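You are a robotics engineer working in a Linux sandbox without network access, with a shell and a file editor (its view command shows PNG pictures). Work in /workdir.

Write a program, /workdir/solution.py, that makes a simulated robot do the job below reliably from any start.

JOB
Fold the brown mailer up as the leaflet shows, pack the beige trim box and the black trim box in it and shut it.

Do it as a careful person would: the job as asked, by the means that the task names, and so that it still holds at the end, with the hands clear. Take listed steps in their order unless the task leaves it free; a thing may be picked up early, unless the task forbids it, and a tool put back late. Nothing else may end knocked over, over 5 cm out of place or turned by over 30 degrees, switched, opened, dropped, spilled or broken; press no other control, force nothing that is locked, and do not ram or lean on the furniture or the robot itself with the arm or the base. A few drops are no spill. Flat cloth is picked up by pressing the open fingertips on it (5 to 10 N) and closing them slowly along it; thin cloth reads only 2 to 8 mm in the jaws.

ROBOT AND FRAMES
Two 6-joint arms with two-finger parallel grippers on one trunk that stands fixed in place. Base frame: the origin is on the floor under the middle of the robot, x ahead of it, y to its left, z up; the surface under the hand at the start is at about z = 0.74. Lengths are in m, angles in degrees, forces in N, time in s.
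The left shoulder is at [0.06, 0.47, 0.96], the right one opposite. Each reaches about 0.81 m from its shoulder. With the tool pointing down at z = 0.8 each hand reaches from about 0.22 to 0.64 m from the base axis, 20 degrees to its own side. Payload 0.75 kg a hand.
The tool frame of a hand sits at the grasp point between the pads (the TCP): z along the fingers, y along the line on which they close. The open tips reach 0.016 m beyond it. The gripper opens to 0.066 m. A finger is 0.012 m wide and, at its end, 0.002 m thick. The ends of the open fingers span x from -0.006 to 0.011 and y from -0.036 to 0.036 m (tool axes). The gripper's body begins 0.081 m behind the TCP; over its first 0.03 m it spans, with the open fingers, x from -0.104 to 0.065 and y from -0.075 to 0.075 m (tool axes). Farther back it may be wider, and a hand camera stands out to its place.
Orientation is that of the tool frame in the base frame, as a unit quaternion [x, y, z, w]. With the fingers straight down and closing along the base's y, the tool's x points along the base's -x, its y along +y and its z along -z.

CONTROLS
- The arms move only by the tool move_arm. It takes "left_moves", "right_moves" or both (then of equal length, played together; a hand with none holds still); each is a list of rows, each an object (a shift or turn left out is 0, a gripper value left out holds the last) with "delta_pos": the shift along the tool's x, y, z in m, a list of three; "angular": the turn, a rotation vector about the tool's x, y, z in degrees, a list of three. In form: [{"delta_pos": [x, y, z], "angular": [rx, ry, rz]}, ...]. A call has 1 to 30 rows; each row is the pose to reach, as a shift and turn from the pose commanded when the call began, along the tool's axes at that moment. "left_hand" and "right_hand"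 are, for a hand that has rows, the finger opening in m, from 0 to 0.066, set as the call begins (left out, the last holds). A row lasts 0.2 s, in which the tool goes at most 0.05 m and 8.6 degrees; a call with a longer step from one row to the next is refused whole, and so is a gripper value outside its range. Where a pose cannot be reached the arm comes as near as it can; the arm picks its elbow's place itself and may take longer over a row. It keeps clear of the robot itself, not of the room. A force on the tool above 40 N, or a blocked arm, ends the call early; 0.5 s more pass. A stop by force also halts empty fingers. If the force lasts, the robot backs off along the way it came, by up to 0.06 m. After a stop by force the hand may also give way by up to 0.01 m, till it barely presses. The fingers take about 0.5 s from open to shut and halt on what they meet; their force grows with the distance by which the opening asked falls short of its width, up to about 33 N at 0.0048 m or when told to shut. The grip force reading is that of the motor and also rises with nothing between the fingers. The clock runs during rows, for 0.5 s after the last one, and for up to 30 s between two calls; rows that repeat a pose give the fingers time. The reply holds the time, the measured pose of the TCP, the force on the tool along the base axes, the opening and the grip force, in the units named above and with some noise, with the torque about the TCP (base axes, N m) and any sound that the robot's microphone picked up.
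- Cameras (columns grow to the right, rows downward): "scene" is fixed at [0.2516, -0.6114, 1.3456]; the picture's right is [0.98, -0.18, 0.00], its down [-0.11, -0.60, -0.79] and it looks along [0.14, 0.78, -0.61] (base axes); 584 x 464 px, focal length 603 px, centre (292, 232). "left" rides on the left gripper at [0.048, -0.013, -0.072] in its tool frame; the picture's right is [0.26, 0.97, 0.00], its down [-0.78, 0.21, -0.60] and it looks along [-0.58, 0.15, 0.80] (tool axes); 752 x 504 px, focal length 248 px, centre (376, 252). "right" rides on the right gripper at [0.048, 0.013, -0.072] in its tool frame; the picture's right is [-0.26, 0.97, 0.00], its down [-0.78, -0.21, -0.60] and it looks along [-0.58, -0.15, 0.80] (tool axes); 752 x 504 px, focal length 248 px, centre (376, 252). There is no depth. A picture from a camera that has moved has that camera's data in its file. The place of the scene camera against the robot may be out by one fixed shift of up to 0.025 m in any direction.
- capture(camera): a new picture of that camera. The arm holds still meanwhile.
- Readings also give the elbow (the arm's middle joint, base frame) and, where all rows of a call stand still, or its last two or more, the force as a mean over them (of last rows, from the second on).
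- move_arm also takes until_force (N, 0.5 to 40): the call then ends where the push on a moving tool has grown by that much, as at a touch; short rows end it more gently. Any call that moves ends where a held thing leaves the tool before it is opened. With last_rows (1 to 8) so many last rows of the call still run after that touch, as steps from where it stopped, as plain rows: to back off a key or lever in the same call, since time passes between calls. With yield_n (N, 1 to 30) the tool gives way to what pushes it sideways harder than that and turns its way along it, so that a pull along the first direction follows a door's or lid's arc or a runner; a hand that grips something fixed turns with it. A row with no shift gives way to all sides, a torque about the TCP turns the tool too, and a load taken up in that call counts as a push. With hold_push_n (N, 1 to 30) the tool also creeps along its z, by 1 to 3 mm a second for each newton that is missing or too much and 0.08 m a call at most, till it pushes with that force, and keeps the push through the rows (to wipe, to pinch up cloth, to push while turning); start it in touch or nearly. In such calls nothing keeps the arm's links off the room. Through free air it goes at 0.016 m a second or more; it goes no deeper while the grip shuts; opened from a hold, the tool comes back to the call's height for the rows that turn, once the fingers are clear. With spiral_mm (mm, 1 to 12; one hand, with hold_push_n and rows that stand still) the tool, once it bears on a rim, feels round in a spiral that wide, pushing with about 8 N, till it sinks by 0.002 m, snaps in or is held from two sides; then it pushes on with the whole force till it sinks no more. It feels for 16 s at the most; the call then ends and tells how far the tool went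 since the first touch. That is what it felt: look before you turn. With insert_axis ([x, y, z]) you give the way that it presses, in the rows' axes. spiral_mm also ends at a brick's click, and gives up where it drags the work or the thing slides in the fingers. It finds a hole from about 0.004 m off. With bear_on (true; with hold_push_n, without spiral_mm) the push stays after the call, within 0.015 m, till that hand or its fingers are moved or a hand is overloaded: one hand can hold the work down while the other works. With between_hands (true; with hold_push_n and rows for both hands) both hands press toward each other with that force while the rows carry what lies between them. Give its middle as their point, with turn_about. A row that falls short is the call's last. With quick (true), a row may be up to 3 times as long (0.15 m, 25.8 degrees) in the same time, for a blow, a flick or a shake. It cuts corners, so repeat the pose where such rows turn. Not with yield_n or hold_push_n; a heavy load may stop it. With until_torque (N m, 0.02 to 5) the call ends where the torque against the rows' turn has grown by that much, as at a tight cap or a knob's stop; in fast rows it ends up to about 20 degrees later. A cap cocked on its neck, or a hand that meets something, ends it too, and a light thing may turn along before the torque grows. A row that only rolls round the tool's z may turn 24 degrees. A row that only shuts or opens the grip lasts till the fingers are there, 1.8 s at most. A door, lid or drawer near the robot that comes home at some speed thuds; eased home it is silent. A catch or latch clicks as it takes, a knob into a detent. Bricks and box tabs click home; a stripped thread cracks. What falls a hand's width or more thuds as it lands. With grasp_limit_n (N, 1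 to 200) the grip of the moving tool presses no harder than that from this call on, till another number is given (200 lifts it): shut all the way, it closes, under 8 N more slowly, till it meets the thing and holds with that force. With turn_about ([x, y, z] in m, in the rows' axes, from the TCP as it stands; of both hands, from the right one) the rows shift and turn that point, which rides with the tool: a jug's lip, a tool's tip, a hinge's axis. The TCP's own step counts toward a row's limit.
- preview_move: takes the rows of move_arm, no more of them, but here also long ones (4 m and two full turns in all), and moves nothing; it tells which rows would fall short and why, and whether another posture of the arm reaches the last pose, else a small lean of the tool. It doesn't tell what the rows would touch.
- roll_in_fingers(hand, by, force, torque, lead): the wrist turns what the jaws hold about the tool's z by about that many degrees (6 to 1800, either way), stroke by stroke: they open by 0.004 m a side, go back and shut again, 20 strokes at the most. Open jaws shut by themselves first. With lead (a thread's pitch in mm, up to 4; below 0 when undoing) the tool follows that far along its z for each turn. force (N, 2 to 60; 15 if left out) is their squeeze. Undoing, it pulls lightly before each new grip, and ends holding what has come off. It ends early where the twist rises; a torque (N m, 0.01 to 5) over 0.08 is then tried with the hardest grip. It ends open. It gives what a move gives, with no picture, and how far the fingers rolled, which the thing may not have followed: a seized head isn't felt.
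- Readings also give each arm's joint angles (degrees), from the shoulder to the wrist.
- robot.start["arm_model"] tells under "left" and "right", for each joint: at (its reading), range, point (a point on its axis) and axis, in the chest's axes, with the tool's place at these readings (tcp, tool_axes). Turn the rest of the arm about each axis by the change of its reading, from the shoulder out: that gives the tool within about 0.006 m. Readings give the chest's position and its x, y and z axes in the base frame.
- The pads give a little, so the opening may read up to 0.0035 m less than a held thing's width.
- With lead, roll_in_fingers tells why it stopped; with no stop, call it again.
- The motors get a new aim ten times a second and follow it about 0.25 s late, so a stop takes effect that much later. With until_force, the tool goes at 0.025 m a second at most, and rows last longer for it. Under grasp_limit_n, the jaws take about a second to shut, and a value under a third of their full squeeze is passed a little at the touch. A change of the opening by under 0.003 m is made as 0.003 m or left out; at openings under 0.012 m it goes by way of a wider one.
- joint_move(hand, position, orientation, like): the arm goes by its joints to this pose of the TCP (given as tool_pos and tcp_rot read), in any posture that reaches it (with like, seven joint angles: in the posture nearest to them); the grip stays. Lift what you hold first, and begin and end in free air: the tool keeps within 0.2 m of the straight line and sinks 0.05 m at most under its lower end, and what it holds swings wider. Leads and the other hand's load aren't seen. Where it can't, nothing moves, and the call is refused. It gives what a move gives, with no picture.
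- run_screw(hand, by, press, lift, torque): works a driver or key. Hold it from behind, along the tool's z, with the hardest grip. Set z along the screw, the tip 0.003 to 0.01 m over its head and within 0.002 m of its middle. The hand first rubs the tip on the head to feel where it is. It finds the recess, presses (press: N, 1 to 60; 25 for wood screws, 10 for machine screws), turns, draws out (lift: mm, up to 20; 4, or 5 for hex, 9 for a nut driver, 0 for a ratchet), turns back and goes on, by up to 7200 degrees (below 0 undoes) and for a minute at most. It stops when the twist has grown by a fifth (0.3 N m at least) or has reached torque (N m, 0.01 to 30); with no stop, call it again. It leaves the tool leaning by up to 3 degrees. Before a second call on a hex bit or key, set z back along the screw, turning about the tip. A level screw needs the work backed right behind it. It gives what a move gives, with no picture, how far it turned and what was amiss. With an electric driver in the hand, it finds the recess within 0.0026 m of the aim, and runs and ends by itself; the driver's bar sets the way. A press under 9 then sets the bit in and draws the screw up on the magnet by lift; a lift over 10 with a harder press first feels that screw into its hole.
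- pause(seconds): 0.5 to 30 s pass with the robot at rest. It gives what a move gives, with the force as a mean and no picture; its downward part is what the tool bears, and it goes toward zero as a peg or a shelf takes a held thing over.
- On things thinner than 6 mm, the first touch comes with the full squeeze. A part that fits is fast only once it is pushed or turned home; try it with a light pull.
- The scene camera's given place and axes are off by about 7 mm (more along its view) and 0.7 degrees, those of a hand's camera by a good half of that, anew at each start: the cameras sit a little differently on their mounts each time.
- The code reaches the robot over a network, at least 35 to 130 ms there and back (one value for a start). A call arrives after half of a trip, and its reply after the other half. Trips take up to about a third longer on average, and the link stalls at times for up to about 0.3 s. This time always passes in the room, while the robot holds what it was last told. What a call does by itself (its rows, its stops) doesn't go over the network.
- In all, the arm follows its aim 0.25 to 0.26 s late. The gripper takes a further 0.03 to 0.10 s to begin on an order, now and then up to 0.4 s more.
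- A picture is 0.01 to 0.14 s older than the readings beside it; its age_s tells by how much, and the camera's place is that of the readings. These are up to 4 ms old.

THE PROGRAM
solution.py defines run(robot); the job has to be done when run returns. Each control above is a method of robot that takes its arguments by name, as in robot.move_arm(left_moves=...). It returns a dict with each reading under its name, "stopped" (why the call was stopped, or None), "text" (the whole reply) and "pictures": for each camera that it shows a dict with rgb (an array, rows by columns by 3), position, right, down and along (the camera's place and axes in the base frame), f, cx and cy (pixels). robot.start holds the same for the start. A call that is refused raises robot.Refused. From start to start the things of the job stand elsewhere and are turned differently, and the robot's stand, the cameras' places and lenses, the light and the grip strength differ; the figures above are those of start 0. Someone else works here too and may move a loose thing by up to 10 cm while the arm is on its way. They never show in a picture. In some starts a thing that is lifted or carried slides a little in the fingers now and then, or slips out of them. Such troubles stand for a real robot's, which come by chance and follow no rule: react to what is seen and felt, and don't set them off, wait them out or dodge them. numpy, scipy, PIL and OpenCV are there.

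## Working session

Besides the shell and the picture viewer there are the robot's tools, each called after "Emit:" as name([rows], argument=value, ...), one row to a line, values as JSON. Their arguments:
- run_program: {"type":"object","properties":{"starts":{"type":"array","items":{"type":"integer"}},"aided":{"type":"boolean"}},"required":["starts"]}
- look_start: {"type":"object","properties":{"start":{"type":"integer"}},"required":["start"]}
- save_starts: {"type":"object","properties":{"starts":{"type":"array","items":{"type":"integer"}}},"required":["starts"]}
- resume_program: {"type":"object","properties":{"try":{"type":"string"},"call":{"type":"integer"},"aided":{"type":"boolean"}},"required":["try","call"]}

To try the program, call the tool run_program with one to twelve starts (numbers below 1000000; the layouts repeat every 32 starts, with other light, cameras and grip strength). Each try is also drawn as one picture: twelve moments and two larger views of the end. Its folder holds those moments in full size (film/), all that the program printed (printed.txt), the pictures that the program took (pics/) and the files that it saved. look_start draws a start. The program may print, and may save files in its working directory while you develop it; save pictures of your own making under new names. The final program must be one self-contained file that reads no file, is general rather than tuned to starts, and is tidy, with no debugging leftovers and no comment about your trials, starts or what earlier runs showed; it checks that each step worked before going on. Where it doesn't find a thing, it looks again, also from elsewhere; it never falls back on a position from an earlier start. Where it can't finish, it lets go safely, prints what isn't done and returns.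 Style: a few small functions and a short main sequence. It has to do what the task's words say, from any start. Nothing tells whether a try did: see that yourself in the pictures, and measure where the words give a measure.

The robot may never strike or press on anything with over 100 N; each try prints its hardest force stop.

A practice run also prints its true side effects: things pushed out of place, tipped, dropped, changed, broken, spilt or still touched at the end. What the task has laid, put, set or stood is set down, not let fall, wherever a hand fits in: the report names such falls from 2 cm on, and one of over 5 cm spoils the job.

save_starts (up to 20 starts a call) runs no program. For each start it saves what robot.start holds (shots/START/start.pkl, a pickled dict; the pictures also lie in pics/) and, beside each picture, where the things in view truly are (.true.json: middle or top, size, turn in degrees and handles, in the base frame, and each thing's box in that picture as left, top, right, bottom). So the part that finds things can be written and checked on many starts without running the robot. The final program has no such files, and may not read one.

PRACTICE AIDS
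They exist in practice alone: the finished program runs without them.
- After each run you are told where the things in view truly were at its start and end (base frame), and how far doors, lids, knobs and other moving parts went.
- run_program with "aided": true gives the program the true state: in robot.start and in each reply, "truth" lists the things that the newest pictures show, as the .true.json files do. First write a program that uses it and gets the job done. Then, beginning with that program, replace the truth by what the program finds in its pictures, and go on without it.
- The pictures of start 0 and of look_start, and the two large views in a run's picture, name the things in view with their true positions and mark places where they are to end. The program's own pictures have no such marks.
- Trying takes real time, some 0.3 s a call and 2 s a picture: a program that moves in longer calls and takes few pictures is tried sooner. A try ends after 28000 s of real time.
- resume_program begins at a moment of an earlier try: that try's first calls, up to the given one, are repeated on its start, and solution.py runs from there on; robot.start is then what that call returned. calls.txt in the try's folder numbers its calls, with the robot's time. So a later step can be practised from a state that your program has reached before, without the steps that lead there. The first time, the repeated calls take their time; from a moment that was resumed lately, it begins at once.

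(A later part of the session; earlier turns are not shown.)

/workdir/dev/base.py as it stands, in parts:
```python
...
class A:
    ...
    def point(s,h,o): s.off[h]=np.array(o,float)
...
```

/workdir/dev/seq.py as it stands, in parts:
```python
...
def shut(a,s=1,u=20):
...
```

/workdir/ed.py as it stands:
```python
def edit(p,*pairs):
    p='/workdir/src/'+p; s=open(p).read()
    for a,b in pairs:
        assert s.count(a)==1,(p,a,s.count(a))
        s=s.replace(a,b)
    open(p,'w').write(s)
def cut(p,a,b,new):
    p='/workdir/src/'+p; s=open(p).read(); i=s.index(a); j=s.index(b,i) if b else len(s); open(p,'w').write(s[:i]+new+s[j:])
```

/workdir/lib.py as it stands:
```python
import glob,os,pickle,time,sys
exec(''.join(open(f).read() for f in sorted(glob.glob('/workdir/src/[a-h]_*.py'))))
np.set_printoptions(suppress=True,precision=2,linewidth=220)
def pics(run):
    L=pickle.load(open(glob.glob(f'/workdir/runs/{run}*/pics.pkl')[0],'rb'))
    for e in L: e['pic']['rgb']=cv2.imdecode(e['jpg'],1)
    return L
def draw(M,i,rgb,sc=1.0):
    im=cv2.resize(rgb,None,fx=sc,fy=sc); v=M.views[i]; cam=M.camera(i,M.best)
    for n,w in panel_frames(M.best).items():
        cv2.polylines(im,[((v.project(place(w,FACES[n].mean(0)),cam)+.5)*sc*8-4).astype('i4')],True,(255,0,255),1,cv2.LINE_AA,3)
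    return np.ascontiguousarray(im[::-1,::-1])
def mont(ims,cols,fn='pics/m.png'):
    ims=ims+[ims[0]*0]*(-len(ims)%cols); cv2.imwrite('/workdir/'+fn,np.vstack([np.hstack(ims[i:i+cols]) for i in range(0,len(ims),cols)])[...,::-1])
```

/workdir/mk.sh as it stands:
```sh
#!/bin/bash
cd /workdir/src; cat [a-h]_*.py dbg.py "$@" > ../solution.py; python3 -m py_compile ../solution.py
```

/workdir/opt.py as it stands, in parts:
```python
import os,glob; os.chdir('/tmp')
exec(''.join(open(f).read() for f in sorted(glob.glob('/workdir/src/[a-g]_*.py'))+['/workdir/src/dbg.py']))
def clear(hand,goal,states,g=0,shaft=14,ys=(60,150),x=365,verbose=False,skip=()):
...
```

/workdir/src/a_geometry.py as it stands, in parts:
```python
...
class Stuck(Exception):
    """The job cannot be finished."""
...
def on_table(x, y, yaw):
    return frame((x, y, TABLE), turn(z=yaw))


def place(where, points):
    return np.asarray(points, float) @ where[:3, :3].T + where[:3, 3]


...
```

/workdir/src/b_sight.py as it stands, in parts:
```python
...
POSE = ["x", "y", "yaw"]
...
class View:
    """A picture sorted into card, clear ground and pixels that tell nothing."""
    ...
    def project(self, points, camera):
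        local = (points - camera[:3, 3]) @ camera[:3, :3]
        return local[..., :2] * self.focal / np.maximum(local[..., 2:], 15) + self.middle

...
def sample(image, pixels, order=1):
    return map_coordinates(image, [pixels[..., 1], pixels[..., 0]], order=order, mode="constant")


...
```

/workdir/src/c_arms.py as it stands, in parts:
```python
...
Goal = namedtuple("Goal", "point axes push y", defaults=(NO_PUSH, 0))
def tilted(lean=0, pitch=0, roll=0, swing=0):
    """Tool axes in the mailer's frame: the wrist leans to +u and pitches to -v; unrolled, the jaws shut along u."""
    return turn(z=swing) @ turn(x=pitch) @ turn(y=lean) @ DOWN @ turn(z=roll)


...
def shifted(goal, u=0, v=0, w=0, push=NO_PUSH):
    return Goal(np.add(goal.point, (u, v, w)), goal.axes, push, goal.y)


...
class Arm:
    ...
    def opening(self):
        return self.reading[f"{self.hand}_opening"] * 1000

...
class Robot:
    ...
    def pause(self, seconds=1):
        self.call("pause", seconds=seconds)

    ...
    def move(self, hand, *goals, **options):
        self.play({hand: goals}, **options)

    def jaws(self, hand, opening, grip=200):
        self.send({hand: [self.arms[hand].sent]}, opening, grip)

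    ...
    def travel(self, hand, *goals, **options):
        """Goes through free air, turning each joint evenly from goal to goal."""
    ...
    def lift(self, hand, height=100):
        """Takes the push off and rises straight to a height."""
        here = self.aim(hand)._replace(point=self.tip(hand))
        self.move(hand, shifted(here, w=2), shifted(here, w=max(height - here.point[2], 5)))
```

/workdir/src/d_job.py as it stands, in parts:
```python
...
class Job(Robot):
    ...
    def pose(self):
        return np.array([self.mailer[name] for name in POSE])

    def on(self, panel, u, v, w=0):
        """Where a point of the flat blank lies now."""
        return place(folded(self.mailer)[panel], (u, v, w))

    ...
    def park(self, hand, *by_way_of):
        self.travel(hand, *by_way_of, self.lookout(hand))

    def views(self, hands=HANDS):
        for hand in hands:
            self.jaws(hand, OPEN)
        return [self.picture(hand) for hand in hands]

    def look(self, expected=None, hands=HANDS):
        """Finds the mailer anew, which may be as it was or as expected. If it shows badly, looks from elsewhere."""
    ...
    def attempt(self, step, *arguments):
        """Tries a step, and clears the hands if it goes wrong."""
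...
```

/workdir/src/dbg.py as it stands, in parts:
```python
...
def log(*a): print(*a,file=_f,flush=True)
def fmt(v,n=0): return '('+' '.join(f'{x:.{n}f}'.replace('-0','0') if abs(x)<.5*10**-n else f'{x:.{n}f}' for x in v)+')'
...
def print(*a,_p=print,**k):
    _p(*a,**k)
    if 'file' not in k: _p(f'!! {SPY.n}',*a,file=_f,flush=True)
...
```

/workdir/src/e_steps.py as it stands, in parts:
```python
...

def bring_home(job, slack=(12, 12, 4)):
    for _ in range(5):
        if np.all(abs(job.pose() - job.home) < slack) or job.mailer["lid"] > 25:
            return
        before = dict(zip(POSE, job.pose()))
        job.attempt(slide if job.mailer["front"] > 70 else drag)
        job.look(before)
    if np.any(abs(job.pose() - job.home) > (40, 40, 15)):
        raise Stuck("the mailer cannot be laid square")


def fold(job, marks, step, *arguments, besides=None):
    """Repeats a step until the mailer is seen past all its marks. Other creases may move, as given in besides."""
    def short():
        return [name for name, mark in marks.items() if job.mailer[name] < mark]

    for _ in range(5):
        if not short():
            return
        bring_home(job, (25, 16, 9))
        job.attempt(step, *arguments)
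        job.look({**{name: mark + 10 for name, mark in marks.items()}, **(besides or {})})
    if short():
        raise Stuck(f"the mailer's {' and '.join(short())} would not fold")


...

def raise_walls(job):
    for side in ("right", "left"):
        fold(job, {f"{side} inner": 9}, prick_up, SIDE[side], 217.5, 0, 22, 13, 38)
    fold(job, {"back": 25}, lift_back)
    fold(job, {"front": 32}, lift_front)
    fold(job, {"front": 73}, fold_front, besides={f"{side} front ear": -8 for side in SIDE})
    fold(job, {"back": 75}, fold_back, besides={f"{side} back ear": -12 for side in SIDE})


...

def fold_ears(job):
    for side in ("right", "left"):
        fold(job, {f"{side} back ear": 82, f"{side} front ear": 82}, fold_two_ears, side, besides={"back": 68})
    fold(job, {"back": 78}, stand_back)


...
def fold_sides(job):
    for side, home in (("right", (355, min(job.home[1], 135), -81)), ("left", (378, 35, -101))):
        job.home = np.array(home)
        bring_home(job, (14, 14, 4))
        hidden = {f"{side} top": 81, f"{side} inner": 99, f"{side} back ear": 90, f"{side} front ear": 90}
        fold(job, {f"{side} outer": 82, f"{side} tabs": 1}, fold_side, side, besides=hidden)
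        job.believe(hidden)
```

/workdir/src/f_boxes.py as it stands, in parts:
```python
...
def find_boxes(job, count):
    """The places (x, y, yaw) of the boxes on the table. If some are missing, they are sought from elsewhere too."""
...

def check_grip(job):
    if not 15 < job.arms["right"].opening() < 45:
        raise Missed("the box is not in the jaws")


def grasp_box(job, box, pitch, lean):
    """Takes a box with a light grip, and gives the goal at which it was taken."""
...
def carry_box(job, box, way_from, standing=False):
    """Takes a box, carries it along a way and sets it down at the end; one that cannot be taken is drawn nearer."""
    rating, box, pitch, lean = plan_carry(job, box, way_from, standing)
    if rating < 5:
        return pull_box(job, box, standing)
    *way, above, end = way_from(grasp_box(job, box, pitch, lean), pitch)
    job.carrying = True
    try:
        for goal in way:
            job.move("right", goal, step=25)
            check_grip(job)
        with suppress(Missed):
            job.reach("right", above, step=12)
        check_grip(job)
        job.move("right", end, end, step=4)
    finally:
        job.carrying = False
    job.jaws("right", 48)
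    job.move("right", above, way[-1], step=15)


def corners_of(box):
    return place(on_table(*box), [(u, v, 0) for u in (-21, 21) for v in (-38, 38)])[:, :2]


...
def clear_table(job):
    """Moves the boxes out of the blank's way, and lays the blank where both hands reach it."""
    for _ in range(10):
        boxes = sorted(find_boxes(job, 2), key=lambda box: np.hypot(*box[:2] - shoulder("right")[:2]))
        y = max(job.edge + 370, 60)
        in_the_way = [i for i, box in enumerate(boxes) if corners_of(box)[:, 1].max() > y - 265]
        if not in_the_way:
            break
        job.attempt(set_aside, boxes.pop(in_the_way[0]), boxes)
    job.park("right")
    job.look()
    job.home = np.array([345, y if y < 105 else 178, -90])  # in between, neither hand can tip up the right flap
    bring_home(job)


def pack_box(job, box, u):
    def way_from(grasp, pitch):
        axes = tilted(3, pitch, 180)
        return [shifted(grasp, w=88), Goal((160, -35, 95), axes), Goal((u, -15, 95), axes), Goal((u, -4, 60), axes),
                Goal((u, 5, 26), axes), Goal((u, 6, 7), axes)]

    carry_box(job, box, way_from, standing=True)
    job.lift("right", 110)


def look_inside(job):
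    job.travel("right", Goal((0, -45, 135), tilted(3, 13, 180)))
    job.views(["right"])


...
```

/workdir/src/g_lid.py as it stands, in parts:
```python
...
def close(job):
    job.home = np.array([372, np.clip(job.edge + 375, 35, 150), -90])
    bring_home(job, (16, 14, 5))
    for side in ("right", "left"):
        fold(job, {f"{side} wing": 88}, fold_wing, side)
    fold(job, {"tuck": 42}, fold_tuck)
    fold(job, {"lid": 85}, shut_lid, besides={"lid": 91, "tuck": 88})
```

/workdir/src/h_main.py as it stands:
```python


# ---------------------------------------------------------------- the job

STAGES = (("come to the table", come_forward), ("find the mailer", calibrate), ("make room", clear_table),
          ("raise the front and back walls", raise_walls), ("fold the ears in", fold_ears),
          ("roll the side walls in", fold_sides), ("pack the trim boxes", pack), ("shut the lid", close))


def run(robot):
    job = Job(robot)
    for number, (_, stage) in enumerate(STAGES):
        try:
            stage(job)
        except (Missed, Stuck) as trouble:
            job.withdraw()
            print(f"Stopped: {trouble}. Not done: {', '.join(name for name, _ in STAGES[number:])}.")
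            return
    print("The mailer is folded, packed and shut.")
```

```bash
cd /workdir; python3 - <<'E'
from ed import *
cut('e_steps.py','def bring_home','def fold(job','''def bring_home(job, slack):
    for _ in range(5):
        if np.all(abs(job.pose() - job.home) < slack) or job.mailer["lid"] > 25:
            return
        before = dict(zip(POSE, job.pose()))
        job.attempt(slide if job.mailer["front"] > 70 else drag)
        job.look(before)
    if np.any(abs(job.pose() - job.home) > (40, 40, 15)):
        raise Stuck("the mailer cannot be laid square")


def lay_at(job, x, y, yaw):
    """Lays the mailer where the wrists have the reach and the room for the next steps."""
    job.home = np.array([x, y, yaw])
    bring_home(job, (14, 13, 4))


''')
edit('e_steps.py',
('bring_home(job, (25, 16, 9))','bring_home(job, (22, 16, 7))'),
('''def raise_walls(job):
''','''def raise_walls(job):
    lay_at(job, 342, job.lane() if job.lane() < 110 else 165, -93)
'''),
('''    fold(job, {"back": 25}, lift_back)
''','''    job.home = np.array([352, job.lane(), -90])
    fold(job, {"back": 25}, lift_back)
'''),
('''def fold_ears(job):
''','''def fold_ears(job):
    lay_at(job, 358, job.lane(), -88)
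'''),
('''    for side, home in (("right", (355, min(job.home[1], 135), -81)), ("left", (378, 35, -101))):
        job.home = np.array(home)
        bring_home(job, (14, 14, 4))
''','''    for side, home in (("right", (348, job.lane(), -87)), ("left", (382, 42, -97))):
        lay_at(job, *home)
'''))
edit('d_job.py',
('''    def on(self, panel''','''    def lane(self):
        """The y for the flat blank that leaves room on its right for the boxes and the right hand."""
        return max(self.edge + 372, 60)

    def on(self, panel'''))
edit('g_lid.py',('''    job.home = np.array([372, np.clip(job.edge + 375, 35, 150), -90])
    bring_home(job, (16, 14, 5))
''','''    lay_at(job, 368, max(job.edge + 370, 35), -92)
'''))
edit('f_boxes.py',
('''        y = max(job.edge + 370, 60)
''',''),('max() > y - 265]','max() > job.lane() - 265]'),
('''    job.home = np.array([345, y if y < 105 else 178, -90])  # in between, neither hand can tip up the right flap
    bring_home(job)
''',''),
("Moves the boxes out of the blank's way, and lays the blank where both hands reach it.","Moves the boxes out of the blank's way."),
('''def check_grip(job):
    if not 15 < job.arms["right"].opening() < 45:
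''','''def holds_box(job):
    return 38 < job.arms["right"].opening() < 45


def check_grip(job):
    if not holds_box(job):
'''),
('''    *way, above, end = way_from(grasp_box(job, box, pitch, lean), pitch)
''','''    grasp = grasp_box(job, box, pitch, lean)
    *way, above, end = way_from(grasp, pitch)
'''),
('''        job.move("right", end, end, step=4)
    finally:
''','''        job.move("right", end, end, step=4)
    except Missed:
        job.pause()
        if holds_box(job):
            job.lift("right", max(goal.point[2] for goal in way))
            job.move("right", *way[1::-1], grasp, step=12)
        job.jaws("right", 48)
        raise
    finally:
'''))
cut('f_boxes.py','def pack_box',None,'''def pack_box(job, box, u, w):
    def way_from(grasp, pitch):
        axes = tilted(3, pitch, 180)
        return [shifted(grasp, w=88), Goal((160, -35, 95), axes), Goal((u, -15, 95), axes), Goal((u, -4, 60), axes),
                Goal((u, 5, w + 19), axes), Goal((u, 6, w), axes)]

    carry_box(job, box, way_from, standing=True)
    job.lift("right", 110)


def look_inside(job):
    """For each u across the mailer's floor, the length along v that boxes take up."""
    job.travel("right", Goal((0, -50, 135), tilted(3, 25, 180)))
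    return boxes_inside(job.views(["right"])[0], job.where)


def free_place(taken):
    """The u and the w at which the next box can be set down: on the floor, or else on the box that lies in the way."""
    for u in (-26, 23, 28):
        if taken[abs(FLOOR_U - u) <= 21].sum() < 400:
            return u, 7
    return np.clip(np.average(FLOOR_U, weights=taken), -26, 26), 27


def pack(job):
    lay_at(job, 375, 38, -90)
    for _ in range(10):
        taken = look_inside(job)
        packed = round(taken.sum() / (42 * 76))
        boxes = find_boxes(job, 2 - packed)
        if not boxes:
            break
        job.attempt(pack_box, min(boxes, key=lambda box: box[0]), *free_place(taken))
    if boxes or not packed:
        raise Stuck("a trim box could not be packed")
    if packed < 2:
        print("No trim box is left on the table, but only one shows in the mailer.")
    job.park("right")
    job.look()
''')
open('src/b_things.py','a').write('''

FLOOR_U, FLOOR_V = np.arange(-78, 79), np.arange(-48, 53)


def boxes_inside(view, where):
    """For each u across the mailer's floor, the length along v that the boxes' printed tops take up."""
    grid = np.dstack(np.meshgrid(FLOOR_U, FLOOR_V, 23))
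    plan = cv2.GaussianBlur(sample(np.exp(view.shade), view.project(place(where, grid), view.camera)), (0, 0), 0.6)
    lines = cv2.morphologyEx(plan, cv2.MORPH_GRADIENT, np.ones((3, 3))) > 0.17 * np.percentile(plan, 80)
    filled = cv2.morphologyEx(np.pad(np.uint8(lines), 12), cv2.MORPH_CLOSE, np.ones((11, 11)))
    return cv2.morphologyEx(filled, cv2.MORPH_OPEN, np.ones((19, 19)))[12:-12, 12:-12].sum(axis=0)
''')
E
cat > t16.py <<'E'
from lib import *
ims=[]
for r in sys.argv[1:]:
    for e in pics(r):
        if 'look_inside' in e['who']:
            view=View(e['pic'],e['camera']); b=e['belief']; where=on_table(*[b[k] for k in POSE])
            import inspect; src=open('/workdir/src/b_things.py').read(); body=src[src.index('    grid = np.dstack(np.meshgrid(FLOOR_U'):].replace('return','taken=')
            exec('if 1:\n'+body)
            print(r,e['n'],taken.sum()/42/76,free_place(taken))
            ims+=[np.dstack([np.uint8(x[::-1])]*3) for x in (np.clip(plan*1.5,0,255),lines*255,cv2.morphologyEx(filled, cv2.MORPH_OPEN, np.ones((19, 19)))[12:-12, 12:-12]*255)]
mont(ims,6)
E
python3 t16.py 114_start2 114_start6
```

```text
114_start2 597 1.1400375939849623 (23, 7)
114_start2 624 2.213345864661654 (np.float64(-2.750884642604388), 27)
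114_start6 512 0.0 (-26, 7)
114_start6 542 1.174185463659148 (23, 7)
114_start6 572 2.37562656641604 (np.float64(-5.719899775814321), 27)
```

View /workdir/pics/m.png

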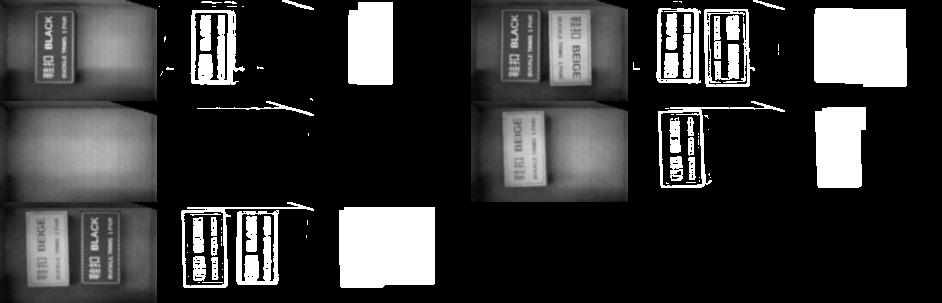

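```bash
cd /workdir; sed -i 's|round(taken.sum() / (42 \* 76))|round(taken.sum() / 3600)|' src/f_boxes.py; python3 - <<'E'
from ed import *
edit('h_main.py',('print("The mailer is folded, packed and shut.")','print("The mailer is shut.")'))
open('/workdir/src/dbg.py','a').write('''_look_inside=look_inside
def look_inside(job):
    t=_look_inside(job); log(f'#{SPY.n} boxes inside {t.sum()/3600:.2f}',fmt(free_place(t) if t.sum()<5400 else ())); return t
''')
E
./mk.sh x1.py
```

```text
(no output)
```

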